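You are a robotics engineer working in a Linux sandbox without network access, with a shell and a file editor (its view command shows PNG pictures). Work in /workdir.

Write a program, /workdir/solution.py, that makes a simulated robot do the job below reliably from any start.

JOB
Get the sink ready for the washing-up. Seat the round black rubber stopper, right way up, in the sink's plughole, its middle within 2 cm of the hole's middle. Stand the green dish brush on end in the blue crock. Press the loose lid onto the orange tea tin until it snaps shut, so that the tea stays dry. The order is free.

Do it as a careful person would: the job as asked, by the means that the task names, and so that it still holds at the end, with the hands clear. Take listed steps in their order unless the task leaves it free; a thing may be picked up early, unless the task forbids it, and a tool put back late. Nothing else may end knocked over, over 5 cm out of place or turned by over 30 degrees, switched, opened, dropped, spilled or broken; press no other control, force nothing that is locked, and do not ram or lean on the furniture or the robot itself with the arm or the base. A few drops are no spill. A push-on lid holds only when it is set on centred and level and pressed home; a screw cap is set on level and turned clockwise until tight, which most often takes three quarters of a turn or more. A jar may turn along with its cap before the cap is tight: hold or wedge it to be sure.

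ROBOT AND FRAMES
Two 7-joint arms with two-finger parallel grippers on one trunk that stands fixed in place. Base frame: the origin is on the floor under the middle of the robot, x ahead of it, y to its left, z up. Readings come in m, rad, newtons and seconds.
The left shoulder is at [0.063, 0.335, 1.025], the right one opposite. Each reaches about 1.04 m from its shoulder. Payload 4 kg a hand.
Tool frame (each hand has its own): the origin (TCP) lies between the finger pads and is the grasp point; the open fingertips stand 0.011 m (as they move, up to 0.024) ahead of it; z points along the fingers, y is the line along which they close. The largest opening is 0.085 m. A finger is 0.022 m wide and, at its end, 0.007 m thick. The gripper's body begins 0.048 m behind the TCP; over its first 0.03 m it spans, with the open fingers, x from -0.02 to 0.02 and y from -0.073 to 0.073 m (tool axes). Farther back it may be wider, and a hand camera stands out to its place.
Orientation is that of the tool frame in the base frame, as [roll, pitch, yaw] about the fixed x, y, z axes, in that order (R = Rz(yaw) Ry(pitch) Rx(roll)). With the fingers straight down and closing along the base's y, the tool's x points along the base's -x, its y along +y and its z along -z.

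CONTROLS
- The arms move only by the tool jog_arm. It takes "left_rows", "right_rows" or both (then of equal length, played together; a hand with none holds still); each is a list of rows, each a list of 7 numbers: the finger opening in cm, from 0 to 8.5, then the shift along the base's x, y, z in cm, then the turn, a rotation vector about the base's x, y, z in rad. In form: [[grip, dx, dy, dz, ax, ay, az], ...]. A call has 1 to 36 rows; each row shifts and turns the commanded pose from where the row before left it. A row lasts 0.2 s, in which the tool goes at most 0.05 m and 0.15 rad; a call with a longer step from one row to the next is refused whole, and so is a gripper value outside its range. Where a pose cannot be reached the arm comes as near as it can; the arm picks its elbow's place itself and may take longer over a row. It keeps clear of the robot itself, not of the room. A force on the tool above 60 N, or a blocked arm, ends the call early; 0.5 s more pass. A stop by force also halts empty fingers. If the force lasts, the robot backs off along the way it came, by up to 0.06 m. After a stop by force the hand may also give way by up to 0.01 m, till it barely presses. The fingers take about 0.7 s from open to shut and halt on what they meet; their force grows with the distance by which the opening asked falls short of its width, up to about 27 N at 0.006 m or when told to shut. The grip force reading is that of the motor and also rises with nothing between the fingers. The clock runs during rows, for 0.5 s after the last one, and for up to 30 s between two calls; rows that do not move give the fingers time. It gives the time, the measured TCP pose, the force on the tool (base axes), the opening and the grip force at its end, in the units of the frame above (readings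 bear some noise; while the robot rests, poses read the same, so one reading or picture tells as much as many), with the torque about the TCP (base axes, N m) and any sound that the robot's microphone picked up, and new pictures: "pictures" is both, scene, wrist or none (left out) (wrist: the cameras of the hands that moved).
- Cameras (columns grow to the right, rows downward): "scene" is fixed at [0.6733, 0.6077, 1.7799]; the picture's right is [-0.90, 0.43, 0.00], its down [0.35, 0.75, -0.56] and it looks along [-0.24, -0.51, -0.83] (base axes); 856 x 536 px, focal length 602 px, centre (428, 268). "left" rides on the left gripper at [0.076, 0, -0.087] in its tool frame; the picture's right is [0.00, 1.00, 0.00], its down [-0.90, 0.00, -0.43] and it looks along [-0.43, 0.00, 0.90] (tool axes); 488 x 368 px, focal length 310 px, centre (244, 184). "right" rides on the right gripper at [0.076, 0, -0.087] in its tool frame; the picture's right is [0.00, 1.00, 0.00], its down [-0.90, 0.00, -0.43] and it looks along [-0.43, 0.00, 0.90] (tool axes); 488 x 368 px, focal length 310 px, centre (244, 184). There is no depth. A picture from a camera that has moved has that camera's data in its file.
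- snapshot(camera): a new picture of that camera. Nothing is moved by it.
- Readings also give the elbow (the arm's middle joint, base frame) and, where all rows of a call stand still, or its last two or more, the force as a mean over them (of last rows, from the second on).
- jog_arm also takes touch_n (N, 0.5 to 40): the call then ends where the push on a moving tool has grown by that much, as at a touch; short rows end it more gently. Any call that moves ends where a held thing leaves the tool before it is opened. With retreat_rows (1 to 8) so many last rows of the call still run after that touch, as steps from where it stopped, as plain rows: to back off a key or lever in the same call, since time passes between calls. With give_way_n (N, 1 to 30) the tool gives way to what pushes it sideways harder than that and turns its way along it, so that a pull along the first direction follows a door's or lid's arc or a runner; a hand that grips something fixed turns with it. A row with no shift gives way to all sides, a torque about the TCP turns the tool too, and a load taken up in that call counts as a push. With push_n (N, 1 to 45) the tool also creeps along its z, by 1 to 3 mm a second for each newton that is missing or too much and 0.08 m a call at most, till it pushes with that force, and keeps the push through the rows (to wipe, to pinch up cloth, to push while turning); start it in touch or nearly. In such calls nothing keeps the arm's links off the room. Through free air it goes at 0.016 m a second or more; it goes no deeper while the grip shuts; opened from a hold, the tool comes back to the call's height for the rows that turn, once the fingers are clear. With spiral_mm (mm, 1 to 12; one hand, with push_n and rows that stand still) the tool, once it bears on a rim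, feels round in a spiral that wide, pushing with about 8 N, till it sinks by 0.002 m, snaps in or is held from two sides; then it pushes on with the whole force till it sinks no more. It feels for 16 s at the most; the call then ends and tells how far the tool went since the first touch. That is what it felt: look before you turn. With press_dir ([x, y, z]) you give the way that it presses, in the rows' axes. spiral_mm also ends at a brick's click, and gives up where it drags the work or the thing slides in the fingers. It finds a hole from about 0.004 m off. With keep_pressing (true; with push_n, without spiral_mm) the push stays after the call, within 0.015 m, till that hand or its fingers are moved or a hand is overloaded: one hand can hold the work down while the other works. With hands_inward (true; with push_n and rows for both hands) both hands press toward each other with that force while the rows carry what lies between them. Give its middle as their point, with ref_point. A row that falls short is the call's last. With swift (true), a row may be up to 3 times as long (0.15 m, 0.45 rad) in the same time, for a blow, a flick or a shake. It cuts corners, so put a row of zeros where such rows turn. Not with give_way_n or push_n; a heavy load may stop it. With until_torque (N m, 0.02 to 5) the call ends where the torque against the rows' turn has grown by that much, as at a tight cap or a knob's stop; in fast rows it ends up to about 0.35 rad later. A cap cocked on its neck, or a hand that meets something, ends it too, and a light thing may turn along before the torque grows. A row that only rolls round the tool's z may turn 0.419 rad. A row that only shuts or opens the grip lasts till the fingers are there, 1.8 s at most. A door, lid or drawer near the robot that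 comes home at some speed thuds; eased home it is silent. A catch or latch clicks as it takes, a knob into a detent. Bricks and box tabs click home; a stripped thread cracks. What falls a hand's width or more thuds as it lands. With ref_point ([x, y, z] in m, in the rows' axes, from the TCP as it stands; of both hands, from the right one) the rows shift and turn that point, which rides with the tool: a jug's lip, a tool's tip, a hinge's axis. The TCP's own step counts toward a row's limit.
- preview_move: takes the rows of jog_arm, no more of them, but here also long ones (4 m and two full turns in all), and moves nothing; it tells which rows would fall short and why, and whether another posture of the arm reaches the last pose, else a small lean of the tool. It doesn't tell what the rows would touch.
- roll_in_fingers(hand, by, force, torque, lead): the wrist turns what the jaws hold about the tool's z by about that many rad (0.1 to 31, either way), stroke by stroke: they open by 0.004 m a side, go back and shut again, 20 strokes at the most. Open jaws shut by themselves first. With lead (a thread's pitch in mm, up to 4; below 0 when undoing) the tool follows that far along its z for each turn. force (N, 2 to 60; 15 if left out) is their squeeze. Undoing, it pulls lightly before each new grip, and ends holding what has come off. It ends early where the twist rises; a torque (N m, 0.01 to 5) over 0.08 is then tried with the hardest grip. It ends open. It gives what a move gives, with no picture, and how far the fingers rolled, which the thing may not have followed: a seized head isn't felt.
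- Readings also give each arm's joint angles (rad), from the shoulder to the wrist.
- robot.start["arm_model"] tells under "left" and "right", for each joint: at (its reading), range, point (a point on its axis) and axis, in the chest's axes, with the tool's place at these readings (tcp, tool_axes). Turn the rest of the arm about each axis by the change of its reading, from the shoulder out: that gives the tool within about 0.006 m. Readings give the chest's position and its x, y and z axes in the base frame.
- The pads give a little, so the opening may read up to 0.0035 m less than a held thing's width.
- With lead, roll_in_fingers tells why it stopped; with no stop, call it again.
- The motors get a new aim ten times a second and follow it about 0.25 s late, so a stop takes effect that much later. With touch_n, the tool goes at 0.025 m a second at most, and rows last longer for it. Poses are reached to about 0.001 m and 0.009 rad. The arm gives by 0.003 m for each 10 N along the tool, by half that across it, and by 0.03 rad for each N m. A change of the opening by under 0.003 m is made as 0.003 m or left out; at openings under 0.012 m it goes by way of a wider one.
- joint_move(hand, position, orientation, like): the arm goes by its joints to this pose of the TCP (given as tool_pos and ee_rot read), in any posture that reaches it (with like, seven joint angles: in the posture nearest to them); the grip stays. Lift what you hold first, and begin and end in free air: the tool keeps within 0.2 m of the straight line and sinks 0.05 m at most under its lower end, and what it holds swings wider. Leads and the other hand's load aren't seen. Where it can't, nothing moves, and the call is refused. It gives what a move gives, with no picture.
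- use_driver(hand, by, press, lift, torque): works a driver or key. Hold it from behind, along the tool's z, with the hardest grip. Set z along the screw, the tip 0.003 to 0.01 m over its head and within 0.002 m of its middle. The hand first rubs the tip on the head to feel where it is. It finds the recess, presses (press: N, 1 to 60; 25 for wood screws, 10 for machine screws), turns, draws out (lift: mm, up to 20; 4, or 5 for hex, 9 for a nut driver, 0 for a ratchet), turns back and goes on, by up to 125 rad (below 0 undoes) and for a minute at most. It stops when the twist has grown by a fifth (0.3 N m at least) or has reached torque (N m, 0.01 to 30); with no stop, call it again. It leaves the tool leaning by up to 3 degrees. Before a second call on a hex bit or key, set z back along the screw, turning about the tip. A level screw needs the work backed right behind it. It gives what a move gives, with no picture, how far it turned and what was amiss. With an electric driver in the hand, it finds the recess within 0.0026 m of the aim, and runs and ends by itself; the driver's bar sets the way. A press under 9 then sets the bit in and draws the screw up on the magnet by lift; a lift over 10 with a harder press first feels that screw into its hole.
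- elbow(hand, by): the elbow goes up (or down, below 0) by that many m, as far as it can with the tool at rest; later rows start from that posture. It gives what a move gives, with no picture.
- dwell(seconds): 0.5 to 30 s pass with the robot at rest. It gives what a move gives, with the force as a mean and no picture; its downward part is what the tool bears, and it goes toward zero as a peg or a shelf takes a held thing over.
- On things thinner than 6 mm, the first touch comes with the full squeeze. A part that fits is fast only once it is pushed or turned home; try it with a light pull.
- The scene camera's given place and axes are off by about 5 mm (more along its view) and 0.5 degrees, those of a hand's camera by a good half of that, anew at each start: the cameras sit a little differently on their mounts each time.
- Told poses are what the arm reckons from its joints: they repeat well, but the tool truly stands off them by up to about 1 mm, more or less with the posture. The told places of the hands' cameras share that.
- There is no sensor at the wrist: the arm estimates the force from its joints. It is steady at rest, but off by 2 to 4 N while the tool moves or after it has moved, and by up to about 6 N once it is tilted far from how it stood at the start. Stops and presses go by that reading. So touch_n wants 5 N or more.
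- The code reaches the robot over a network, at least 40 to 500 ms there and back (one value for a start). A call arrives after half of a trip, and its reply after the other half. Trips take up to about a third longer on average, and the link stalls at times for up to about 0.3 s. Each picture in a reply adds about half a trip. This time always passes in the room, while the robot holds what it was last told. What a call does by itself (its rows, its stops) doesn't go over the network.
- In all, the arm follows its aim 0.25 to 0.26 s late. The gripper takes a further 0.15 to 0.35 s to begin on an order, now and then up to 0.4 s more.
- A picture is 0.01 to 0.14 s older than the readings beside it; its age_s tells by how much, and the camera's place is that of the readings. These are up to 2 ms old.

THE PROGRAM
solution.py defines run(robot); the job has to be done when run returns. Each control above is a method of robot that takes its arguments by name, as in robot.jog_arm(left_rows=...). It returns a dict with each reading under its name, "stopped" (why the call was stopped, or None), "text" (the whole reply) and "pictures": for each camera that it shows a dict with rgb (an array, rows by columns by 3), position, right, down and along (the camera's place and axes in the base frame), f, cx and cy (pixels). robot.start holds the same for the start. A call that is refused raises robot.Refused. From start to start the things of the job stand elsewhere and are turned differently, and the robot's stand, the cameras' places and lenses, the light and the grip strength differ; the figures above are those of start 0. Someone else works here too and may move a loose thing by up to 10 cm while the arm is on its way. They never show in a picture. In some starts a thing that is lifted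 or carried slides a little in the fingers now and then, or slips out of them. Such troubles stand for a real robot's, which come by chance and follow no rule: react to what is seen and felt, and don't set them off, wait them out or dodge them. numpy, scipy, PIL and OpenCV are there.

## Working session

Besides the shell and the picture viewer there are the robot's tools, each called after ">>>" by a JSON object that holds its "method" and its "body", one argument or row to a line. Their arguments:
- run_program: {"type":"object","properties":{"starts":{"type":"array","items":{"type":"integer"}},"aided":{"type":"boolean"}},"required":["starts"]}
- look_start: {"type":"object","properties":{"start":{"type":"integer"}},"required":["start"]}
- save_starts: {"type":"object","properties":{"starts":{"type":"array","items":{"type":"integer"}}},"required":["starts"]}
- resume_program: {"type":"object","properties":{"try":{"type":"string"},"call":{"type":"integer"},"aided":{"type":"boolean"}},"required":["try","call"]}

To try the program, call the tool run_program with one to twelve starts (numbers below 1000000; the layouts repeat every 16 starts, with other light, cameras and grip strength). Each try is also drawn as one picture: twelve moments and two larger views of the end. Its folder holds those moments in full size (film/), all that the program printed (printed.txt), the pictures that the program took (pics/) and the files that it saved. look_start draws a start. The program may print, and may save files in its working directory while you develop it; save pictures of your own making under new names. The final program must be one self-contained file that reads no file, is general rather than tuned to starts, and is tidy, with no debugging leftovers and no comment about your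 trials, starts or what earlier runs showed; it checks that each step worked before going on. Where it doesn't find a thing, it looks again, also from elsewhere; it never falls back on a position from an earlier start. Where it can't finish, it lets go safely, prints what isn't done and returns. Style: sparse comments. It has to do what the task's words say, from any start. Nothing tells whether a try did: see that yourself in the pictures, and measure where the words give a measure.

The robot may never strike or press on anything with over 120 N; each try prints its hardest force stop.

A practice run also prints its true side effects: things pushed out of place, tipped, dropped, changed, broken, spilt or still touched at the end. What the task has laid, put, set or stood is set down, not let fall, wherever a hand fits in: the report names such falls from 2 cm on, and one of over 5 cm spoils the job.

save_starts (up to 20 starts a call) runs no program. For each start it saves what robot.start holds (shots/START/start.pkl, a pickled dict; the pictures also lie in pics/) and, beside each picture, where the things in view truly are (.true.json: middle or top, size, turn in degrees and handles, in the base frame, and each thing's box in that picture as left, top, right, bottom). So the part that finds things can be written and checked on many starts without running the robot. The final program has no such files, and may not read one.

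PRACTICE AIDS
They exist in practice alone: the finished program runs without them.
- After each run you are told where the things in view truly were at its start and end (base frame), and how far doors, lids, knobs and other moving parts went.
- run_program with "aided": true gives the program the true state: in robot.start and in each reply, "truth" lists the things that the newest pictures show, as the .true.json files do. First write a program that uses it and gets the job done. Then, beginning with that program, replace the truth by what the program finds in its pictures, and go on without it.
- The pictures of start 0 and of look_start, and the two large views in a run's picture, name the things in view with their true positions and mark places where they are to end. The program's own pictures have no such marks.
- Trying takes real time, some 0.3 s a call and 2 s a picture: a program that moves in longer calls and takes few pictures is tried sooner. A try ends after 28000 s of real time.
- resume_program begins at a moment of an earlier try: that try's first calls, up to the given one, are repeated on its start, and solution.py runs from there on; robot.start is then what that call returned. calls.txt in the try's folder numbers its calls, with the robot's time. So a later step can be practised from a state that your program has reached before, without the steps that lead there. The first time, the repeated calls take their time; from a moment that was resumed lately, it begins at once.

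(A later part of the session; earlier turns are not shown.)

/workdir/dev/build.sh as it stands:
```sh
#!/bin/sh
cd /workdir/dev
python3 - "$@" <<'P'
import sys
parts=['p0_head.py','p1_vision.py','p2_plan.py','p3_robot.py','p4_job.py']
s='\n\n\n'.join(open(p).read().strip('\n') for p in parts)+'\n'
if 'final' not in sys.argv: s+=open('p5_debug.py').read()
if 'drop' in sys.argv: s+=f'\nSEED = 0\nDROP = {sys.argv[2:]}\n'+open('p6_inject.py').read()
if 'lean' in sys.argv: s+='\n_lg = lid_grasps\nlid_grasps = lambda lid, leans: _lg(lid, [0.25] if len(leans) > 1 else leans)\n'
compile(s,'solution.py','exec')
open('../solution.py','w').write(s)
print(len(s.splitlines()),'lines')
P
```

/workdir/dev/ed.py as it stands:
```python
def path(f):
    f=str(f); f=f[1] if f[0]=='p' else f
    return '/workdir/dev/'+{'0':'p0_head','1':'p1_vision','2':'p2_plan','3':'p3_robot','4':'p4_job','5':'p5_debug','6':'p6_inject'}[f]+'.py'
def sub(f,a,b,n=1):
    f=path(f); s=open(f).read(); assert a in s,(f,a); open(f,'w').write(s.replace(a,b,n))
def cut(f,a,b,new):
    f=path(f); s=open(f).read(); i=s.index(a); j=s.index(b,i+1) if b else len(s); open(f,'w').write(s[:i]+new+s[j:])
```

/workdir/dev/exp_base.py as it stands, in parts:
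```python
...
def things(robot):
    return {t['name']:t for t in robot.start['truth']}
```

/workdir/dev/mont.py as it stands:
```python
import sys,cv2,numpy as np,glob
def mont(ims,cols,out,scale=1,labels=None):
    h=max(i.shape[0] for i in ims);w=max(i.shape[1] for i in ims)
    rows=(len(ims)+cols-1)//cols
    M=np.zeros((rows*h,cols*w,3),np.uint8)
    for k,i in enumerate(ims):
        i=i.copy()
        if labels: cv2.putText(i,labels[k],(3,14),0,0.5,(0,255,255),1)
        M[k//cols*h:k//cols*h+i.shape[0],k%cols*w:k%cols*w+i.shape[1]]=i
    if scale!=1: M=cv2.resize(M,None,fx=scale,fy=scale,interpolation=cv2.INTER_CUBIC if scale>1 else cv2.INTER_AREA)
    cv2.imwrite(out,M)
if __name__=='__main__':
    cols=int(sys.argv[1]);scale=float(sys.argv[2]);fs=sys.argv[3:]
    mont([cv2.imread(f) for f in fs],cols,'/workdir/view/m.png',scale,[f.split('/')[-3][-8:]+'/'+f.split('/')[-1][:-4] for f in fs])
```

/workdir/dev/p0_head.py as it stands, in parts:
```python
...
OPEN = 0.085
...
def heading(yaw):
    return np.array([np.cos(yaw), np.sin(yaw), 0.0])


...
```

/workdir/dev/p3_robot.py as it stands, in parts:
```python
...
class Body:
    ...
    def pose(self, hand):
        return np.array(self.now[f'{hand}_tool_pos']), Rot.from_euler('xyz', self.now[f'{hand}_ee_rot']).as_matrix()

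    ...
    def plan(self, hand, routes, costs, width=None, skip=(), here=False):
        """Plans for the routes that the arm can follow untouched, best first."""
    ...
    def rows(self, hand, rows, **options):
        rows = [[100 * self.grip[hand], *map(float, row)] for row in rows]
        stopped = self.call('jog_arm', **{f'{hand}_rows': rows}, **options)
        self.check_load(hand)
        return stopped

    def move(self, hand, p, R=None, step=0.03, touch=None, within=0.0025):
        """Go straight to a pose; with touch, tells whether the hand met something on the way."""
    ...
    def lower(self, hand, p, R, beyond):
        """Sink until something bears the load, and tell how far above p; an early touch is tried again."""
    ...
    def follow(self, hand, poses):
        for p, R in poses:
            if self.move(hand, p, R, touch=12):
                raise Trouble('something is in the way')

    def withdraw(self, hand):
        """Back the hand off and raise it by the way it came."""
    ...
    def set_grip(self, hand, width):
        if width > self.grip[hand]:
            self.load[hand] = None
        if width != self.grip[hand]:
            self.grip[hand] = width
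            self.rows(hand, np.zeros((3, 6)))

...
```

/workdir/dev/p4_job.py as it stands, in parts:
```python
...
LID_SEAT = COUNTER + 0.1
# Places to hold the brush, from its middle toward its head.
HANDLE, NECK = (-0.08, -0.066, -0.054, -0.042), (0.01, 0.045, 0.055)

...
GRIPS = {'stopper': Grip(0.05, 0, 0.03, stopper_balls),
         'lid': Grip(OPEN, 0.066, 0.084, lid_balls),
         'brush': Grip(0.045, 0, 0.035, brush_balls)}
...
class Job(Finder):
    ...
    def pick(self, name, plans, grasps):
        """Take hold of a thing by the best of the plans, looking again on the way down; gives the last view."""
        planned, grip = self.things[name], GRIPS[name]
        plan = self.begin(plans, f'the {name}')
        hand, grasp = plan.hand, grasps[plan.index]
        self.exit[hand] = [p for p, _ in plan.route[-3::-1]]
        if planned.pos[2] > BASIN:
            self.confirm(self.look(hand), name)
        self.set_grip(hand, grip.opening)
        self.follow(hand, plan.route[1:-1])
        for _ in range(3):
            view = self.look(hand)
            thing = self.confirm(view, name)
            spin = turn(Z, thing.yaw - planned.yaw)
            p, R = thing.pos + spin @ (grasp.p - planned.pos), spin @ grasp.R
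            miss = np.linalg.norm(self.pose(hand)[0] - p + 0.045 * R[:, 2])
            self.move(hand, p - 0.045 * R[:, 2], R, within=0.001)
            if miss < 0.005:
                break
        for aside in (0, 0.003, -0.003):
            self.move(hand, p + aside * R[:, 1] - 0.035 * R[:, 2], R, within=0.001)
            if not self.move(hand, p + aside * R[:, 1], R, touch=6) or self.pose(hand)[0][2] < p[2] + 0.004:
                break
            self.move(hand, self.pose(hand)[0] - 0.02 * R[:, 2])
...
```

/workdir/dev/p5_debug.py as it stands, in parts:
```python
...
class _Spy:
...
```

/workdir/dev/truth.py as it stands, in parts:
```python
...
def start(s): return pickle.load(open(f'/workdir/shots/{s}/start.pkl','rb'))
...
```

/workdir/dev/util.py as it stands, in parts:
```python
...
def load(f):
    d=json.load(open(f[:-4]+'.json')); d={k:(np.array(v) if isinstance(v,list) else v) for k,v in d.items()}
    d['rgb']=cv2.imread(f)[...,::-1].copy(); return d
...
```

>>> {"method": "run_program", "body": {
  "starts": [100,101,102,103,104,105,106,107,108,109,110,111]
}}

```text
start 100: the program ran to its end; ended at 280 s after 131 calls; force stops 0; side effects: none; picture: runs/020_start100/film.png
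truly, at the start (base frame, m): rubber sink stopper middle [0.42, -0.27, 0.627], turned -90.0 degrees; sink's plughole top [0.639, -0.387, 0.612], turned -90.0 degrees; dish brush middle [0.805, 0.132, 0.851], turned -136.0 degrees; utensil crock middle [0.513, -0.001, 0.912], turned 73.0 degrees; tea tin middle [0.591, 0.218, 0.888], turned -148.0 degrees; lid middle [0.48, 0.32, 0.841], turned -90.0 degrees
truly, at the end (base frame, m): rubber sink stopper middle [0.641, -0.389, 0.628], turned 135.0 degrees; sink's plughole top [0.639, -0.387, 0.612], turned -90.0 degrees; dish brush middle [0.481, -0.014, 0.942], turned 16.0 degrees; utensil crock middle [0.513, -0.001, 0.912], turned 73.0 degrees
truly, parts that move: tap spout turns from 0 (shut) to -50 (open) degrees: 0 at the start, 0 to 0 on the way, 0 at the end; tap lever turns from 0 (shut) to 36 (open) degrees: -0 at the start, -0 to -0 on the way, -0 at the end; tap heat collar turns from 0 (shut) to 40 (open) degrees: 0 at the start, 0 to 0 on the way, 0 at the end

start 101: the program ran to its end; ended at 310 s after 142 calls; force stops 0; side effects: none; picture: runs/020_start101/film.png
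truly, at the start (base frame, m): rubber sink stopper middle [0.42, -0.27, 0.627], turned -90.0 degrees; sink's plughole top [0.639, -0.387, 0.612], turned -90.0 degrees; dish brush middle [0.806, 0.125, 0.851], turned -151.0 degrees; utensil crock middle [0.352, -0.003, 0.912], turned 94.0 degrees; tea tin middle [0.424, 0.148, 0.888], turned 85.0 degrees; lid middle [0.48, 0.32, 0.841], turned -90.0 degrees
truly, at the end (base frame, m): rubber sink stopper middle [0.639, -0.389, 0.628], turned -165.0 degrees; sink's plughole top [0.639, -0.387, 0.612], turned -90.0 degrees; dish brush middle [0.365, -0.035, 0.942], turned 116.0 degrees; utensil crock middle [0.352, -0.003, 0.912], turned 94.0 degrees; tea tin middle [0.422, 0.145, 0.888], turned 85.0 degrees
truly, parts that move: tap spout turns from 0 (shut) to -50 (open) degrees: 0 at the start, 0 to 0 on the way, 0 at the end; tap lever turns from 0 (shut) to 36 (open) degrees: -0 at the start, -0 to -0 on the way, -0 at the end; tap heat collar turns from 0 (shut) to 40 (open) degrees: 0 at the start, 0 to 0 on the way, 0 at the end

start 102: the program ran to its end; ended at 342 s after 149 calls; force stops 0; side effects: none; picture: runs/020_start102/film.png
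truly, at the start (base frame, m): rubber sink stopper middle [0.42, -0.22, 0.627], turned -90.0 degrees; sink's plughole top [0.639, -0.337, 0.612], turned -90.0 degrees; dish brush middle [0.711, 0.132, 0.851], turned -42.0 degrees; utensil crock middle [0.333, 0.201, 0.912], turned 124.0 degrees; tea tin middle [0.621, 0.308, 0.888], turned 161.0 degrees; lid middle [0.48, 0.37, 0.841], turned -90.0 degrees
truly, at the end (base frame, m): rubber sink stopper middle [0.639, -0.338, 0.628], turned 120.0 degrees; sink's plughole top [0.639, -0.337, 0.612], turned -90.0 degrees; dish brush middle [0.34, 0.169, 0.941], turned 109.0 degrees; utensil crock middle [0.333, 0.201, 0.912], turned 124.0 degrees; tea tin middle [0.626, 0.309, 0.888], turned 161.0 degrees
truly, parts that move: tap spout turns from 0 (shut) to -50 (open) degrees: 0 at the start, 0 to 0 on the way, 0 at the end

start 103: the program ran to its end; ended at 544 s after 219 calls; force stops 0; side effects: none; picture: runs/020_start103/film.png
truly, at the start (base frame, m): rubber sink stopper middle [0.42, -0.27, 0.627], turned -90.0 degrees; sink's plughole top [0.639, -0.387, 0.612], turned -90.0 degrees; dish brush middle [0.739, 0.231, 0.851], turned 129.0 degrees; utensil crock middle [0.425, -0.034, 0.912], turned -50.0 degrees; tea tin middle [0.642, 0.077, 0.888], turned 86.0 degrees; lid middle [0.48, 0.32, 0.841], turned -90.0 degrees
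truly, at the end (base frame, m): rubber sink stopper middle [0.634, -0.389, 0.627], turned 16.0 degrees; sink's plughole top [0.639, -0.387, 0.612], turned -90.0 degrees; dish brush middle [0.425, -0.067, 0.941], turned 98.0 degrees; utensil crock middle [0.425, -0.034, 0.912], turned -50.0 degrees; tea tin middle [0.64, 0.075, 0.888], turned 87.0 degrees
truly, parts that move: tap spout turns from 0 (shut) to -50 (open) degrees: 0 at the start, 0 to 0 on the way, 0 at the end; tap lever turns from 0 (shut) to 36 (open) degrees: -0 at the start, -0 to -0 on the way, -0 at the end; tap heat collar turns from 0 (shut) to 40 (open) degrees: 0 at the start, 0 to 0 on the way, 0 at the end
Trying again: the stopper is not where it was
Trying again: the lid does not slip over the rim
Trying again: it slipped out of the fingers

start 104: the program ran to its end; ended at 254 s after 118 calls; force stops 0; side effects: none; picture: runs/020_start104/film.png
truly, at the start (base frame, m): rubber sink stopper middle [0.42, -0.27, 0.627], turned -90.0 degrees; sink's plughole top [0.639, -0.387, 0.612], turned -90.0 degrees; dish brush middle [0.795, 0.223, 0.851], turned -39.0 degrees; utensil crock middle [0.367, 0.005, 0.912], turned -93.0 degrees; tea tin middle [0.35, 0.131, 0.888], turned 96.0 degrees; lid middle [0.48, 0.32, 0.841], turned -90.0 degrees
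truly, at the end (base frame, m): rubber sink stopper middle [0.639, -0.388, 0.629], turned -164.0 degrees; sink's plughole top [0.639, -0.387, 0.612], turned -90.0 degrees; dish brush middle [0.334, 0.004, 0.941], turned -8.0 degrees; utensil crock middle [0.367, 0.005, 0.912], turned -93.0 degrees; tea tin middle [0.347, 0.133, 0.888], turned 96.0 degrees
truly, parts that move: tap spout turns from 0 (shut) to -50 (open) degrees: 0 at the start, 0 to 0 on the way, 0 at the end
Trying again: the stopper is not where it was

start 105: the program ran to its end; ended at 387 s after 148 calls; force stops 0; side effects: none; picture: runs/020_start105/film.png
truly, at the start (base frame, m): rubber sink stopper middle [0.42, -0.22, 0.627], turned -90.0 degrees; sink's plughole top [0.639, -0.337, 0.612], turned -90.0 degrees; dish brush middle [0.688, 0.318, 0.851], turned 166.0 degrees; utensil crock middle [0.502, 0.142, 0.912], turned 48.0 degrees; tea tin middle [0.327, 0.313, 0.888], turned 46.0 degrees; lid middle [0.48, 0.37, 0.841], turned -90.0 degrees
truly, at the end (base frame, m): rubber sink stopper middle [0.641, -0.342, 0.627], turned 133.0 degrees; sink's plughole top [0.639, -0.337, 0.612], turned -90.0 degrees; dish brush middle [0.494, 0.174, 0.942], turned -64.0 degrees; utensil crock middle [0.502, 0.142, 0.912], turned 48.0 degrees; tea tin middle [0.323, 0.312, 0.888], turned 46.0 degrees; lid middle [0.323, 0.312, 0.939], turned -44.0 degrees
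truly, parts that move: tap spout turns from 0 (shut) to -50 (open) degrees: 0 at the start, 0 to 0 on the way, 0 at the end; tap lever turns from 0 (shut) to 36 (open) degrees: -0 at the start, -0 to -0 on the way, -0 at the end; tap heat collar turns from 0 (shut) to 40 (open) degrees: 0 at the start, 0 to 0 on the way, 0 at the end
Trying again: the stopper is not where it was

start 106: the program ran to its end; ended at 468 s after 225 calls; force stops 0; side effects: none; picture: runs/020_start106/film.png
truly, at the start (base frame, m): rubber sink stopper middle [0.646, -0.278, 0.627], turned -8.0 degrees; sink's plughole top [0.639, -0.387, 0.612], turned -90.0 degrees; dish brush middle [0.765, 0.113, 0.851], turned -102.0 degrees; utensil crock middle [0.365, -0.07, 0.912], turned 142.0 degrees; tea tin middle [0.367, 0.218, 0.888], turned -62.0 degrees; lid middle [0.48, 0.32, 0.841], turned -90.0 degrees
truly, at the end (base frame, m): rubber sink stopper middle [0.638, -0.386, 0.627], turned -8.0 degrees; sink's plughole top [0.639, -0.387, 0.612], turned -90.0 degrees; dish brush middle [0.348, -0.052, 0.939], turned -60.0 degrees; utensil crock middle [0.365, -0.07, 0.912], turned 142.0 degrees; tea tin middle [0.359, 0.215, 0.888], turned -63.0 degrees; lid middle [0.359, 0.215, 0.939], turned -64.0 degrees
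truly, parts that move: tap spout turns from 0 (shut) to -50 (open) degrees: 0 at the start, 0 to 0 on the way, 0 at the end; tap lever turns from 0 (shut) to 36 (open) degrees: -0 at the start, -0 to -0 on the way, -0 at the end; tap heat collar turns from 0 (shut) to 40 (open) degrees: 0 at the start, 0 to 0 on the way, 0 at the end
Trying again: the lid does not slip over the rim
Trying again: the lid does not slip over the rim
Trying again: it slipped out of the fingers

start 107: the program ran to its end; ended at 423 s after 160 calls; force stops 0; side effects: brush is still touched; picture: runs/020_start107/film.png
truly, at the start (base frame, m): rubber sink stopper middle [0.47, -0.22, 0.627], turned -90.0 degrees; sink's plughole top [0.689, -0.337, 0.612], turned -90.0 degrees; dish brush middle [0.824, 0.264, 0.851], turned 169.0 degrees; utensil crock middle [0.386, 0.147, 0.912], turned 45.0 degrees; tea tin middle [0.673, 0.417, 0.888], turned 170.0 degrees; lid middle [0.53, 0.37, 0.841], turned -90.0 degrees
truly, at the end (base frame, m): rubber sink stopper middle [0.685, -0.334, 0.627], turned 166.0 degrees; sink's plughole top [0.689, -0.337, 0.612], turned -90.0 degrees; dish brush middle [0.28, 0.502, 1.244], turned 5.0 degrees; utensil crock middle [0.386, 0.147, 0.912], turned 45.0 degrees; tea tin middle [0.67, 0.421, 0.888], turned 170.0 degrees
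truly, parts that move: tap spout turns from 0 (shut) to -50 (open) degrees: 0 at the start, 0 to 0 on the way, 0 at the end; tap lever turns from 0 (shut) to 36 (open) degrees: -0 at the start, -0 to -0 on the way, -0 at the end; tap heat collar turns from 0 (shut) to 40 (open) degrees: 0 at the start, 0 to 0 on the way, 0 at the end
Trying again: something is in the way
Trying again: something is in the way
Trying again: something is in the way
Trying again: something is in the way
Trying again: something is in the way
Trying again: something is in the way
Trying again: something is in the way
Trying again: something is in the way
Trying again: something is in the way
Trying again: something is in the way
Not done: standing the brush in the crock

start 108: the program ran to its end; ended at 372 s after 154 calls; force stops 0; side effects: none; picture: runs/020_start108/film.png
truly, at the start (base frame, m): rubber sink stopper middle [0.42, -0.22, 0.627], turned -90.0 degrees; sink's plughole top [0.639, -0.337, 0.612], turned -90.0 degrees; dish brush middle [0.598, 0.19, 0.851], turned 178.0 degrees; utensil crock middle [0.382, 0.196, 0.912], turned -123.0 degrees; tea tin middle [0.359, 0.41, 0.888], turned -128.0 degrees
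truly, at the end (base frame, m): dish brush middle [0.376, 0.225, 0.94], turned -84.0 degrees; utensil crock middle [0.382, 0.196, 0.912], turned -123.0 degrees; tea tin middle [0.359, 0.414, 0.888], turned -129.0 degrees; lid middle [0.359, 0.414, 0.939], turned -128.0 degrees
Trying again: the brush is not where it was

start 109: the program ran to its end; ended at 315 s after 147 calls; force stops 0; side effects: none; picture: runs/020_start109/film.png
truly, at the start (base frame, m): rubber sink stopper middle [0.47, -0.27, 0.627], turned -90.0 degrees; sink's plughole top [0.689, -0.387, 0.612], turned -90.0 degrees; dish brush middle [0.782, 0.002, 0.851], turned -100.0 degrees; utensil crock middle [0.425, 0.142, 0.912], turned -66.0 degrees; tea tin middle [0.65, 0.392, 0.888], turned 98.0 degrees; lid middle [0.53, 0.32, 0.841], turned -90.0 degrees
truly, at the end (base frame, m): rubber sink stopper middle [0.691, -0.389, 0.628], turned 15.0 degrees; sink's plughole top [0.689, -0.387, 0.612], turned -90.0 degrees; dish brush middle [0.417, 0.17, 0.94], turned -83.0 degrees; utensil crock middle [0.425, 0.142, 0.912], turned -66.0 degrees; tea tin middle [0.653, 0.395, 0.888], turned 98.0 degrees
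truly, parts that move: tap spout turns from 0 (shut) to -50 (open) degrees: 0 at the start, 0 to 0 on the way, 0 at the end; tap lever turns from 0 (shut) to 36 (open) degrees: -0 at the start, -0 to -0 on the way, -0 at the end; tap heat collar turns from 0 (shut) to 40 (open) degrees: 0 at the start, 0 to 0 on the way, 0 at the end

start 110: the program ran to its end; ended at 222 s after 104 calls; force stops 0; side effects: none; picture: runs/020_start110/film.png
truly, at the start (base frame, m): rubber sink stopper middle [0.42, -0.22, 0.627], turned -90.0 degrees; sink's plughole top [0.639, -0.337, 0.612], turned -90.0 degrees; dish brush middle [0.772, -0.037, 0.851], turned 12.0 degrees; utensil crock middle [0.361, 0.148, 0.912], turned 35.0 degrees; tea tin middle [0.318, 0.308, 0.888], turned 23.0 degrees
truly, at the end (base frame, m): rubber sink stopper middle [0.64, -0.338, 0.628], turned -165.0 degrees; sink's plughole top [0.639, -0.337, 0.612], turned -90.0 degrees; dish brush middle [0.374, 0.115, 0.943], turned 105.0 degrees; utensil crock middle [0.361, 0.148, 0.912], turned 35.0 degrees; tea tin middle [0.314, 0.31, 0.888], turned 24.0 degrees; lid middle [0.314, 0.31, 0.939], turned -65.0 degrees
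truly, parts that move: tap spout turns from 0 (shut) to -50 (open) degrees: 0 at the start, 0 to 0 on the way, 0 at the end; tap lever turns from 0 (shut) to 36 (open) degrees: -0 at the start, -0 to -0 on the way, -0 at the end; tap heat collar turns from 0 (shut) to 40 (open) degrees: 0 at the start, 0 to 0 on the way, 0 at the end

start 111: the program ran to its end; ended at 388 s after 159 calls; force stops 0; side effects: none; picture: runs/020_start111/film.png
truly, at the start (base frame, m): rubber sink stopper middle [0.37, -0.17, 0.627], turned -90.0 degrees; sink's plughole top [0.589, -0.287, 0.612], turned -90.0 degrees; dish brush middle [0.555, 0.05, 0.851], turned 88.0 degrees; utensil crock middle [0.396, 0.212, 0.912], turned -159.0 degrees; tea tin middle [0.473, 0.525, 0.888], turned -50.0 degrees; lid middle [0.43, 0.42, 0.841], turned -90.0 degrees
truly, at the end (base frame, m): rubber sink stopper middle [0.587, -0.286, 0.627], turned 164.0 degrees; sink's plughole top [0.589, -0.287, 0.612], turned -90.0 degrees; dish brush middle [0.373, 0.231, 0.941], turned -29.0 degrees; utensil crock middle [0.396, 0.212, 0.912], turned -159.0 degrees; tea tin middle [0.469, 0.526, 0.888], turned -49.0 degrees; lid middle [0.469, 0.526, 0.939], turned -49.0 degrees
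truly, parts that move: tap spout turns from 0 (shut) to -50 (open) degrees: 0 at the start, 0 to 0 on the way, 0 at the end; tap lever turns from 0 (shut) to 36 (open) degrees: -0 at the start, -0 to -0 on the way, -0 at the end; tap heat collar turns from 0 (shut) to 40 (open) degrees: 0 at the start, 0 to 0 on the way, 0 at the end
Trying again: the stopper is not where it was
Trying again: it slipped out of the fingers
```

View /workdir/runs/020_start107/film.png

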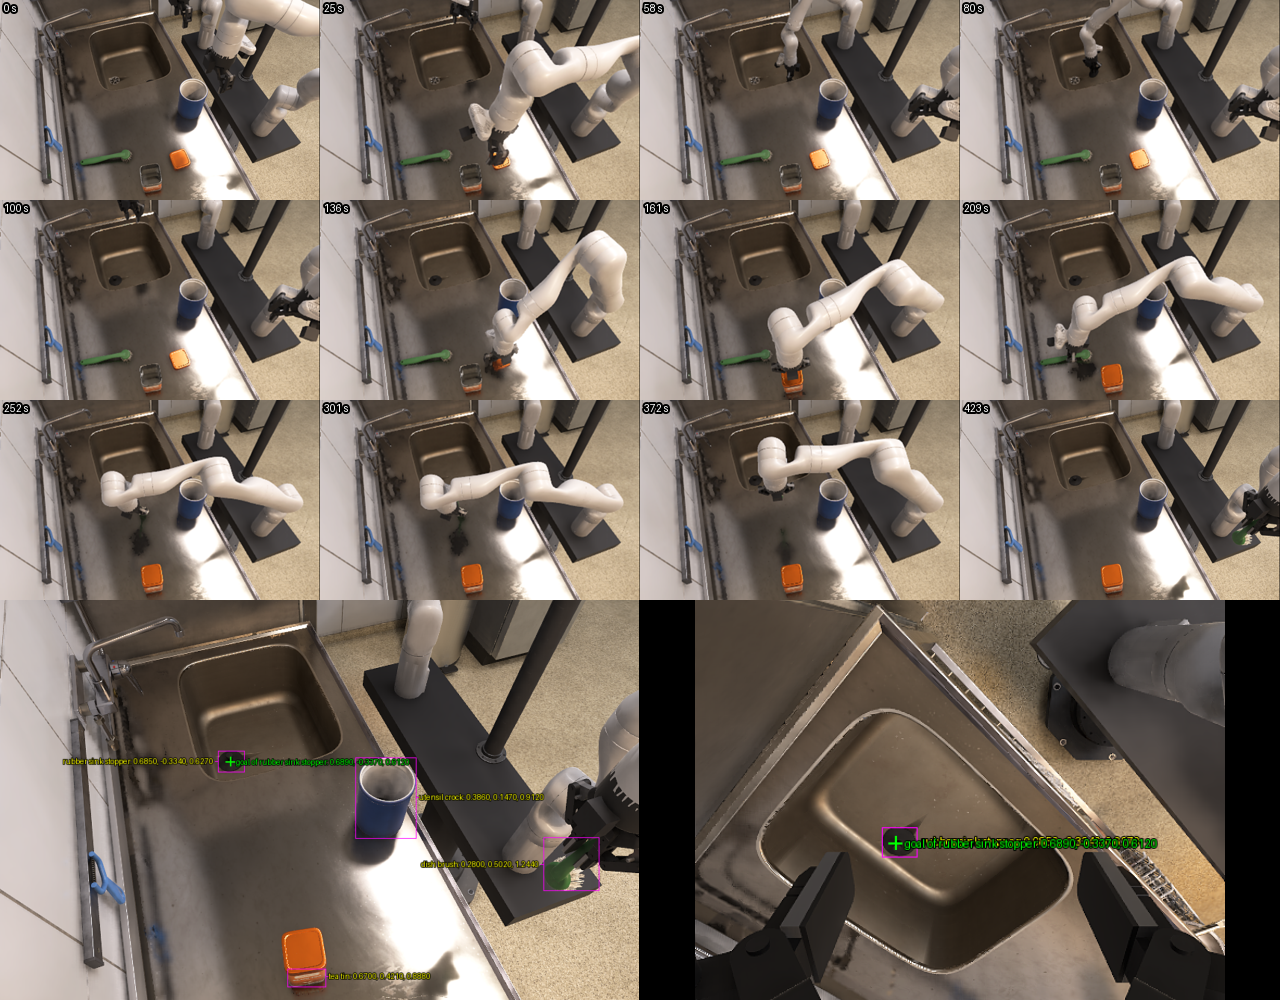

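```bash
cd /workdir && cp solution.py dev/final_v1.py && dev/build.sh
```

```text
1440 lines
```

>>> {"method": "run_program", "body": {
  "starts": [107,106,103],
  "aided": true
}}

```text
start 107: the program ran to its end; ended at 343 s after 140 calls; force stops 0; side effects: none; picture: runs/021_start107/film.png
truly, at the start (base frame, m): rubber sink stopper middle [0.47, -0.22, 0.627], turned -90.0 degrees; sink's plughole top [0.689, -0.337, 0.612], turned -90.0 degrees; dish brush middle [0.824, 0.264, 0.851], turned 169.0 degrees; utensil crock middle [0.386, 0.147, 0.912], turned 45.0 degrees; tea tin middle [0.673, 0.417, 0.888], turned 170.0 degrees; lid middle [0.53, 0.37, 0.841], turned -90.0 degrees
truly, at the end (base frame, m): rubber sink stopper middle [0.686, -0.336, 0.63], turned 165.0 degrees; sink's plughole top [0.689, -0.337, 0.612], turned -90.0 degrees; dish brush middle [0.382, 0.175, 0.939], turned -84.0 degrees; utensil crock middle [0.386, 0.147, 0.912], turned 45.0 degrees; tea tin middle [0.676, 0.419, 0.888], turned 170.0 degrees
truly, parts that move: tap spout turns from 0 (shut) to -50 (open) degrees: 0 at the start, 0 to 0 on the way, 0 at the end; tap lever turns from 0 (shut) to 36 (open) degrees: -0 at the start, -0 to -0 on the way, -0 at the end; tap heat collar turns from 0 (shut) to 40 (open) degrees: 0 at the start, 0 to 0 on the way, 0 at the end

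start 106: the program ran to its end; ended at 376 s after 175 calls; force stops 0; side effects: none; picture: runs/021_start106/film.png
truly, at the start (base frame, m): rubber sink stopper middle [0.646, -0.278, 0.627], turned -8.0 degrees; sink's plughole top [0.639, -0.387, 0.612], turned -90.0 degrees; dish brush middle [0.765, 0.113, 0.851], turned -102.0 degrees; utensil crock middle [0.365, -0.07, 0.912], turned 142.0 degrees; tea tin middle [0.367, 0.218, 0.888], turned -62.0 degrees; lid middle [0.48, 0.32, 0.841], turned -90.0 degrees
truly, at the end (base frame, m): rubber sink stopper middle [0.638, -0.386, 0.628], turned -8.0 degrees; sink's plughole top [0.639, -0.387, 0.612], turned -90.0 degrees; dish brush middle [0.362, -0.037, 0.941], turned -85.0 degrees; utensil crock middle [0.365, -0.07, 0.912], turned 142.0 degrees; tea tin middle [0.364, 0.22, 0.888], turned -62.0 degrees; lid middle [0.364, 0.22, 0.939], turned -62.0 degrees
truly, parts that move: tap spout turns from 0 (shut) to -50 (open) degrees: 0 at the start, 0 to 0 on the way, 0 at the end; tap lever turns from 0 (shut) to 36 (open) degrees: -0 at the start, -0 to -0 on the way, -0 at the end; tap heat collar turns from 0 (shut) to 40 (open) degrees: 0 at the start, 0 to 0 on the way, 0 at the end
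Trying again: it slipped out of the fingers

start 103: the program ran to its end; ended at 473 s after 192 calls; force stops 0; side effects: none; picture: runs/021_start103/film.png
truly, at the start (base frame, m): rubber sink stopper middle [0.42, -0.27, 0.627], turned -90.0 degrees; sink's plughole top [0.639, -0.387, 0.612], turned -90.0 degrees; dish brush middle [0.739, 0.231, 0.851], turned 129.0 degrees; utensil crock middle [0.425, -0.034, 0.912], turned -50.0 degrees; tea tin middle [0.642, 0.077, 0.888], turned 86.0 degrees; lid middle [0.48, 0.32, 0.841], turned -90.0 degrees
truly, at the end (base frame, m): rubber sink stopper middle [0.635, -0.389, 0.629], turned -11.0 degrees; sink's plughole top [0.639, -0.387, 0.612], turned -90.0 degrees; dish brush middle [0.43, -0.007, 0.939], turned -88.0 degrees; utensil crock middle [0.425, -0.034, 0.912], turned -50.0 degrees; tea tin middle [0.638, 0.074, 0.888], turned 86.0 degrees
truly, parts that move: tap spout turns from 0 (shut) to -50 (open) degrees: 0 at the start, 0 to 0 on the way, 0 at the end; tap lever turns from 0 (shut) to 36 (open) degrees: -0 at the start, -0 to -0 on the way, -0 at the end; tap heat collar turns from 0 (shut) to 40 (open) degrees: 0 at the start, 0 to 0 on the way, 0 at the end
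Trying again: the stopper is not where it was
Trying again: no free way to the crock
```

```bash
cd /workdir/runs/020_start107 && ls film pics | tr '\n' ' '; sed -n '85,130p' calls.txt | tr '\n' ';'; python3 - <<'E'
import cv2,glob,sys
sys.path.insert(0,'/workdir/dev')
from mont import mont
fs=sorted(glob.glob('film/*.png'))[7:12]
ims=[cv2.imread(f) for f in fs]; print(ims[0].shape)
ps=sorted(glob.glob('pics/*left.png'))[-1:]
mont(ims+[cv2.imread(p) for p in ps],2,'/workdir/view/m.png',1,fs+ps)
E
```

```text
film: 00_0s.png 01_25s.png 02_58s.png 03_80s.png 04_100s.png 05_136s.png 06_161s.png 07_209s.png 08_252s.png 09_301s.png 10_372s.png 11_423s.png  pics: 000_left.json 000_left.png 000_right.json 000_right.png 000_scene.json 000_scene.png 002_right.json 002_right.png 008_left.json 008_left.png 012_right.json 012_right.png 023_right.json 023_right.png 043_right.json 043_right.png 052_left.json 052_left.png 057_left.json 057_left.png 060_left.json 060_left.png 072_left.json 072_left.png 081_left.json 081_left.png 096_left.json 096_left.png 102_left.json 102_left.png 106_left.json 106_left.png 85 213.8 s jog_arm;86 215.9 s jog_arm;87 217.4 s jog_arm;88 219.8 s jog_arm;89 221.8 s jog_arm;90 225.5 s joint_move;91 229.2 s joint_move;92 236.1 s jog_arm;93 237.8 s jog_arm;94 239.1 s jog_arm;95 240.6 s jog_arm;96 242.2 s jog_arm;97 244.8 s joint_move;98 252.2 s jog_arm;99 253.8 s jog_arm;100 255.1 s jog_arm;101 256.7 s jog_arm;102 258.3 s jog_arm;103 260.7 s joint_move;104 268.5 s jog_arm;105 270.2 s jog_arm;106 271.4 s jog_arm;107 273.1 s jog_arm;108 274.8 s jog_arm;109 277.1 s joint_move;110 285.0 s jog_arm;111 286.6 s jog_arm;112 287.9 s jog_arm;113 289.6 s jog_arm;114 291.3 s jog_arm;115 293.4 s joint_move;116 301.2 s jog_arm;117 302.9 s jog_arm;118 304.2 s jog_arm;119 305.9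 s jog_arm;120 307.5 s jog_arm;121 309.8 s joint_move;122 317.6 s jog_arm;123 319.3 s jog_arm;124 320.5 s jog_arm;125 322.2 s jog_arm;126 323.9 s jog_arm;127 327.6 s joint_move;128 335.0 s jog_arm;129 336.7 s jog_arm;130 338.0 s jog_arm;(400, 640, 3)
```

View /workdir/view/m.png

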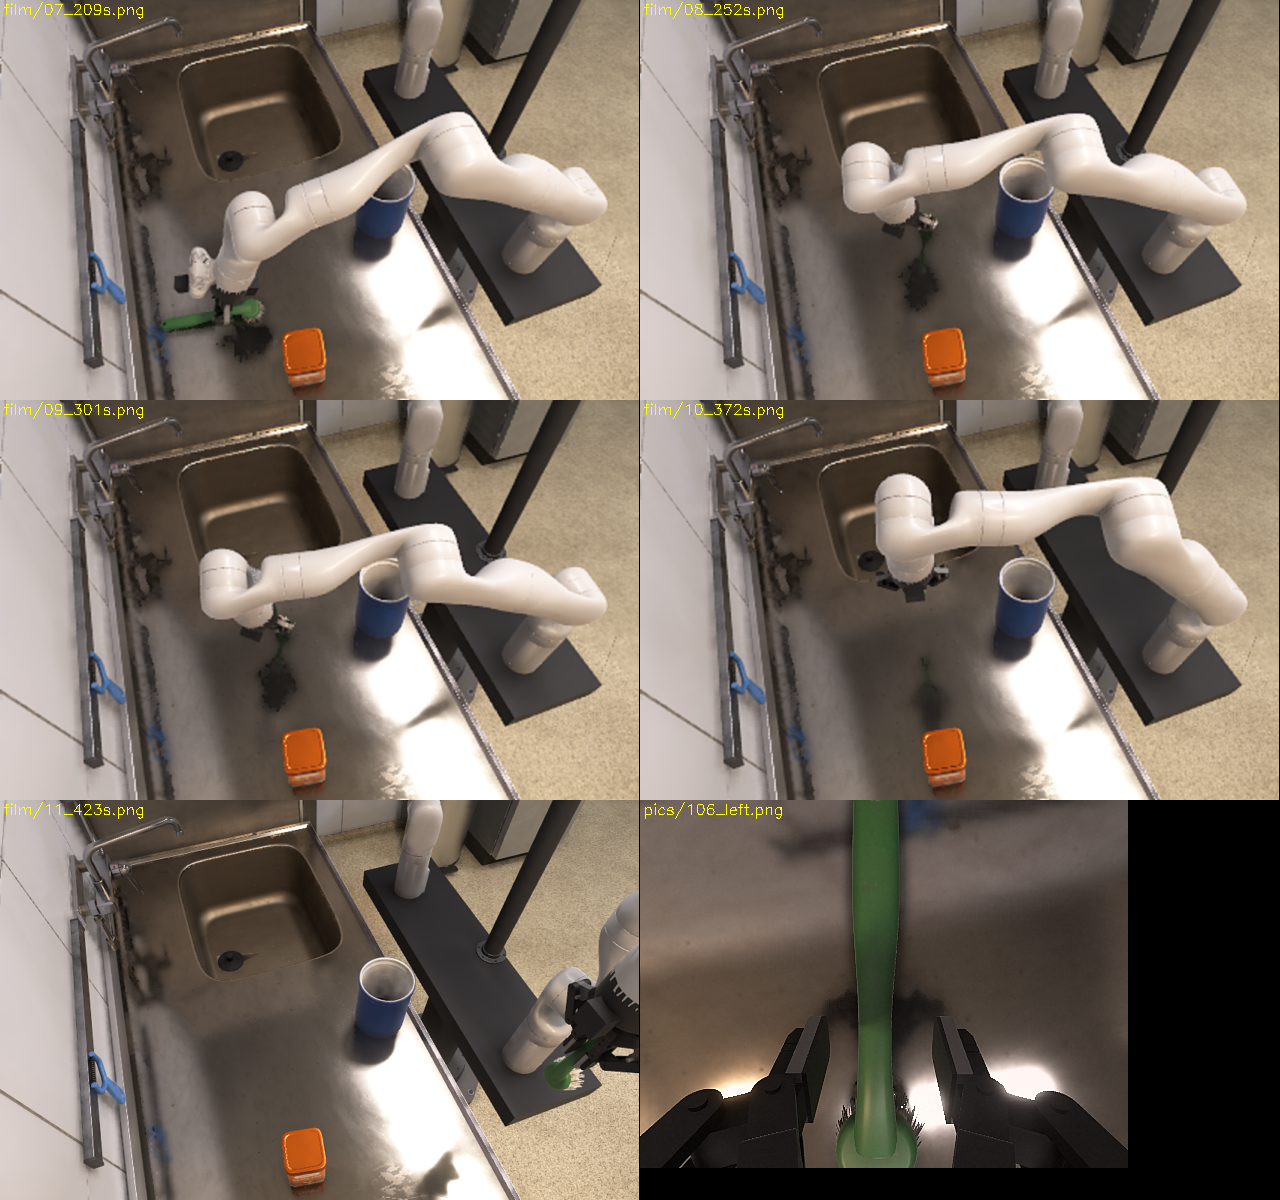

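```bash
cd /workdir && cat > solution.py <<'E'
def run(robot):
    s = robot.start
    print({k: s[k] for k in s if k.startswith('left') or k in ('text', 'stopped')})
    o = robot.snapshot(camera='scene')
    print([t for t in o['truth'] if 'brush' in t['name']])
    robot.snapshot(camera='left')
E
```

```text
(no output)
```

>>> {"method": "resume_program", "body": {
  "try": "020_start107",
  "call": 92,
  "aided": true
}}

```text
start 107: the program ran to its end; ended at 237 s after 2 calls; force stops 0; side effects: brush is still touched; picture: runs/022_start107/film.png
truly, at the start (base frame, m): rubber sink stopper middle [0.47, -0.22, 0.627], turned -90.0 degrees; sink's plughole top [0.689, -0.337, 0.612], turned -90.0 degrees; dish brush middle [0.824, 0.264, 0.851], turned 169.0 degrees; utensil crock middle [0.386, 0.147, 0.912], turned 45.0 degrees; tea tin middle [0.673, 0.417, 0.888], turned 170.0 degrees; lid middle [0.53, 0.37, 0.841], turned -90.0 degrees
truly, at the end (base frame, m): rubber sink stopper middle [0.685, -0.334, 0.627], turned 166.0 degrees; sink's plughole top [0.689, -0.337, 0.612], turned -90.0 degrees; dish brush middle [0.587, 0.07, 0.933], turned -132.0 degrees; utensil crock middle [0.386, 0.147, 0.912], turned 45.0 degrees; tea tin middle [0.67, 0.421, 0.888], turned 170.0 degrees; lid middle [0.67, 0.421, 0.939], turned -100.0 degrees; blue peeler middle [0.977, 0.202, 0.995], turned -90.0 degrees
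truly, parts that move: tap spout turns from 0 (shut) to -50 (open) degrees: 0 at the start, 0 to 0 on the way, 0 at the end; tap lever turns from 0 (shut) to 36 (open) degrees: -0 at the start, -0 to -0 on the way, -0 at the end; tap heat collar turns from 0 (shut) to 40 (open) degrees: 0 at the start, 0 to 0 on the way, 0 at the end
{'stopped': "stopped in row 6 (left hand): the force on the tool changed by as much as was asked; the commanded pose now lies on the row's line, as far along as the tool got", 'text': "time_s: 236.1\nleft_tool_pos: [0.6023, 0.086, 0.9438]\nleft_ee_rot: [3.141, -0.358, -2.29]\nleft_contact_force: [-1.6, 0.6, 0.7]\nleft_moment: [0.12, -0.32, 0.13]\nleft_width: 0.0195\nleft_gripper_force: 44.7\nleft_joint angles: [0.204, 0.894, -0.14, 0.864, -0.216, 1.539, 2.014]\nleft_elbow: [0.3807, 0.2688, 1.2891]\nright_tool_pos: [0.3001, -0.4999, 1.2504]\nright_ee_rot: [3.136, 0.002, -2.354]\nright_contact_force: [0.2, -0.5, 1.5]\nright_moment: [0.01, -0.1, 0.07]\nright_width: 0.085\nright_gripper_force: 0.1\nright_joint angles: [-0.349, -0.002, 0.276, 1.201, -0.002, 1.948, -1.731]\nright_elbow: [0.0591, -0.3361, 1.4459]\nleft joints allow a turn about the tool's z of: [1.222, -5.411]\nchest position: [-0.0002, 0.0, 1.0248]\nchest axes: [[1.0, 0.0, 0.0], [0.0, 1.0, 0.0], [0.0, 0.0, 1.0]]\nstopped in row 6 (left hand): the force on the tool changed by as much as was asked; the commanded pose now lies on the row's line, as far along as the tool got", 'left_tool_pos': [0.6023, 0.086, 0.9438], 'left_ee_rot': [3.141, -0.358, -2.29], 'left_contact_force': [-1.6, 0.6, 0.7], 'left_moment': [0.12, -0.32, 0.13], 'left_width': 0.0195, 'left_gripper_force': 44.7, 'left_joint angles': [0.204, 0.894, -0.14, 0.864, -0.216, 1.539, 2.014], 'left_elbow': [0.3807, 0.2688, 1.2891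], "left joints allow a turn about the tool's z of": [1.222, -5.411]}
[{'name': 'dish brush', 'centre': [0.587, 0.07, 0.933], 'size': [0.22, 0.05, 0.039], 'yaw': -132.0, 'tilt': 108, 'foot_top_z': [0.822, 1.044], 'handles': [[0.595, 0.078, 0.99]]}]
```

```bash
cd /workdir && cat > solution.py <<'E'
def run(robot):
    o = robot.snapshot(camera='scene')
    print(o['left_tool_pos'], o['left_ee_rot'], o['left_width'], [(t['centre'], t['yaw'], t['tilt']) for t in o['truth'] if 'brush' in t['name']])
E
```

```text
(no output)
```

>>> {"method": "resume_program", "body": {
  "try": "020_start107",
  "call": 88,
  "aided": true
}}

```text
start 107: the program crashed; ended at 221 s after 1 calls; force stops 0; side effects: brush is still touched; picture: runs/023_start107/film.png
truly, at the start (base frame, m): rubber sink stopper middle [0.47, -0.22, 0.627], turned -90.0 degrees; sink's plughole top [0.689, -0.337, 0.612], turned -90.0 degrees; dish brush middle [0.824, 0.264, 0.851], turned 169.0 degrees; utensil crock middle [0.386, 0.147, 0.912], turned 45.0 degrees; tea tin middle [0.673, 0.417, 0.888], turned 170.0 degrees; lid middle [0.53, 0.37, 0.841], turned -90.0 degrees
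truly, at the end (base frame, m): rubber sink stopper middle [0.685, -0.334, 0.627], turned 166.0 degrees; sink's plughole top [0.689, -0.337, 0.612], turned -90.0 degrees; dish brush middle [0.823, 0.261, 0.906], turned 169.0 degrees; utensil crock middle [0.386, 0.147, 0.912], turned 45.0 degrees; tea tin middle [0.67, 0.421, 0.888], turned 170.0 degrees; blue peeler middle [0.977, 0.202, 0.995], turned -90.0 degrees; lid middle [0.67, 0.421, 0.939], turned -100.0 degrees
truly, parts that move: tap spout turns from 0 (shut) to -50 (open) degrees: 0 at the start, 0 to 0 on the way, 0 at the end; tap lever turns from 0 (shut) to 36 (open) degrees: -0 at the start, -0 to -0 on the way, -0 at the end; tap heat collar turns from 0 (shut) to 40 (open) degrees: 0 at the start, 0 to 0 on the way, 0 at the end
Traceback (most recent call last):
  File "solution.py", line 3, in run
    print(o['left_tool_pos'], o['left_ee_rot'], o['left_width'], [(t['centre'], t['yaw'], t['tilt']) for t in o['truth'] if 'brush' in t['name']])
          ~^^^^^^^^^^^^^^^^^
KeyError: 'left_tool_pos'
```

>>> {"method": "resume_program", "body": {
  "try": "020_start107",
  "call": 89,
  "aided": true
}}

```text
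start 107: the program crashed; ended at 223 s after 1 calls; force stops 0; side effects: brush is still touched; picture: runs/024_start107/film.png
truly, at the start (base frame, m): rubber sink stopper middle [0.47, -0.22, 0.627], turned -90.0 degrees; sink's plughole top [0.689, -0.337, 0.612], turned -90.0 degrees; dish brush middle [0.824, 0.264, 0.851], turned 169.0 degrees; utensil crock middle [0.386, 0.147, 0.912], turned 45.0 degrees; tea tin middle [0.673, 0.417, 0.888], turned 170.0 degrees; lid middle [0.53, 0.37, 0.841], turned -90.0 degrees
truly, at the end (base frame, m): rubber sink stopper middle [0.685, -0.334, 0.627], turned 166.0 degrees; sink's plughole top [0.689, -0.337, 0.612], turned -90.0 degrees; dish brush middle [0.773, 0.261, 1.052], turned -9.0 degrees; utensil crock middle [0.386, 0.147, 0.912], turned 45.0 degrees; tea tin middle [0.67, 0.421, 0.888], turned 170.0 degrees; lid middle [0.67, 0.421, 0.939], turned -100.0 degrees; blue peeler middle [0.977, 0.202, 0.995], turned -90.0 degrees
Traceback (most recent call last):
  File "solution.py", line 3, in run
    print(o['left_tool_pos'], o['left_ee_rot'], o['left_width'], [(t['centre'], t['yaw'], t['tilt']) for t in o['truth'] if 'brush' in t['name']])
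          ~^^^^^^^^^^^^^^^^^
KeyError: 'left_tool_pos'
```

```bash
cd /workdir/dev && cat truth.py; ls ../shots | tr '\n' ' '; python3 - <<'E'
from ed import *
sub(4,'''        self.follow(hand, plan.route[1:-1])
        self.lower(hand, *plan.route[-1], 0)
        self.set_grip(hand, GRIPS[name].opening)
        self.things[name] = ends[plan.index]
        self.withdraw(hand)
        self.set_grip(hand, OPEN)
''','''        end, rest = ends[plan.index], plan.route[-1]
        if name != 'brush':
            self.follow(hand, plan.route[1:-1])
        elif self.move(hand, *plan.route[1], touch=12):
            heavy = np.sign(BRUSH_BALANCE - (p - thing.pos) @ heading(thing.yaw))
            self.trail(hand, rest[0], 0.13 * heavy * heading(end.yaw))
        self.lower(hand, *rest, 0)
        self.set_grip(hand, GRIPS[name].opening)
        self.things[name] = end
        self.withdraw(hand)
        self.set_grip(hand, OPEN)

    def trail(self, hand, rest, ahead):
        """Right a brush that has swung down in the fingers: stand its low end ahead, press and draw the hand back."""
        p, R = self.pose(hand)
        route = [(place + 0.02 * Z, R) for place in (p, p + ahead, rest + ahead)]
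        if self.plan(hand, [route], [0], here=True):
            self.follow(hand, route[:2])
            if self.move(hand, *route[2], touch=8):
                for _ in range(3):
                    self.rows(hand, [np.r_[-100 * ahead / 60, 0, 0, 0]] * 20, push_n=10, press_dir=[0, 0, -1])
''')
sub(4,'''# Places to hold the brush, from its middle toward its head.
HANDLE, NECK = (-0.08, -0.066, -0.054, -0.042), (0.01, 0.045, 0.055)''','''# Places along the brush, from its middle toward its head.
HANDLE, NECK, BRUSH_BALANCE = (-0.08, -0.066, -0.054, -0.042), (0.01, 0.045, 0.055), 0.03''')
E
cat > p7_resume.py <<'E'

def run(robot):
    import pickle
    spy = _Spy(robot)
    S = pickle.load(open('/workdir/shots/107/start.pkl', 'rb')) if 0 else None
E
python3 - <<'E'
import pickle,glob
f=sorted(glob.glob('/workdir/shots/*/start.pkl'))[0]; s=pickle.load(open(f,'rb')); print(f, list(s))
E
```

```text
import json,pickle,glob,os
def truth(s):
    d={}
    for c in('scene','left','right'):
        for t in json.load(open(f'/workdir/shots/{s}/pics/000_{c}.true.json'))['things']:
            d.setdefault(t['name'],t)
    return d
def start(s): return pickle.load(open(f'/workdir/shots/{s}/start.pkl','rb'))
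if __name__=='__main__':
    for s in range(16):
        print('---',s, start(s)['pictures']['scene']['position'], start(s)['left_tool_pos'], start(s)['right_tool_pos'],start(s)['chest position'])
        for n,t in truth(s).items():
            print('  ',n,{k:v for k,v in t.items() if k not in('name','box')})
0 1 10 11 12 13 14 15 2 3 4 5 6 7 8 9 /workdir/shots/0/start.pkl ['stopped', 'text', 'time_s', 'left_tool_pos', 'left_ee_rot', 'left_contact_force', 'left_moment', 'left_width', 'left_gripper_force', 'left_joint angles', 'left_elbow', 'right_tool_pos', 'right_ee_rot', 'right_contact_force', 'right_moment', 'right_width', 'right_gripper_force', 'right_joint angles', 'right_elbow', 'chest position', 'chest axes', 'pictures', 'arm_model']
```

>>> {"method": "save_starts", "body": {
  "starts": [107]
}}

```text
shots/107: start.pkl, pics/000_scene.true.json, pics/000_right.true.json, pics/000_left.true.json
```

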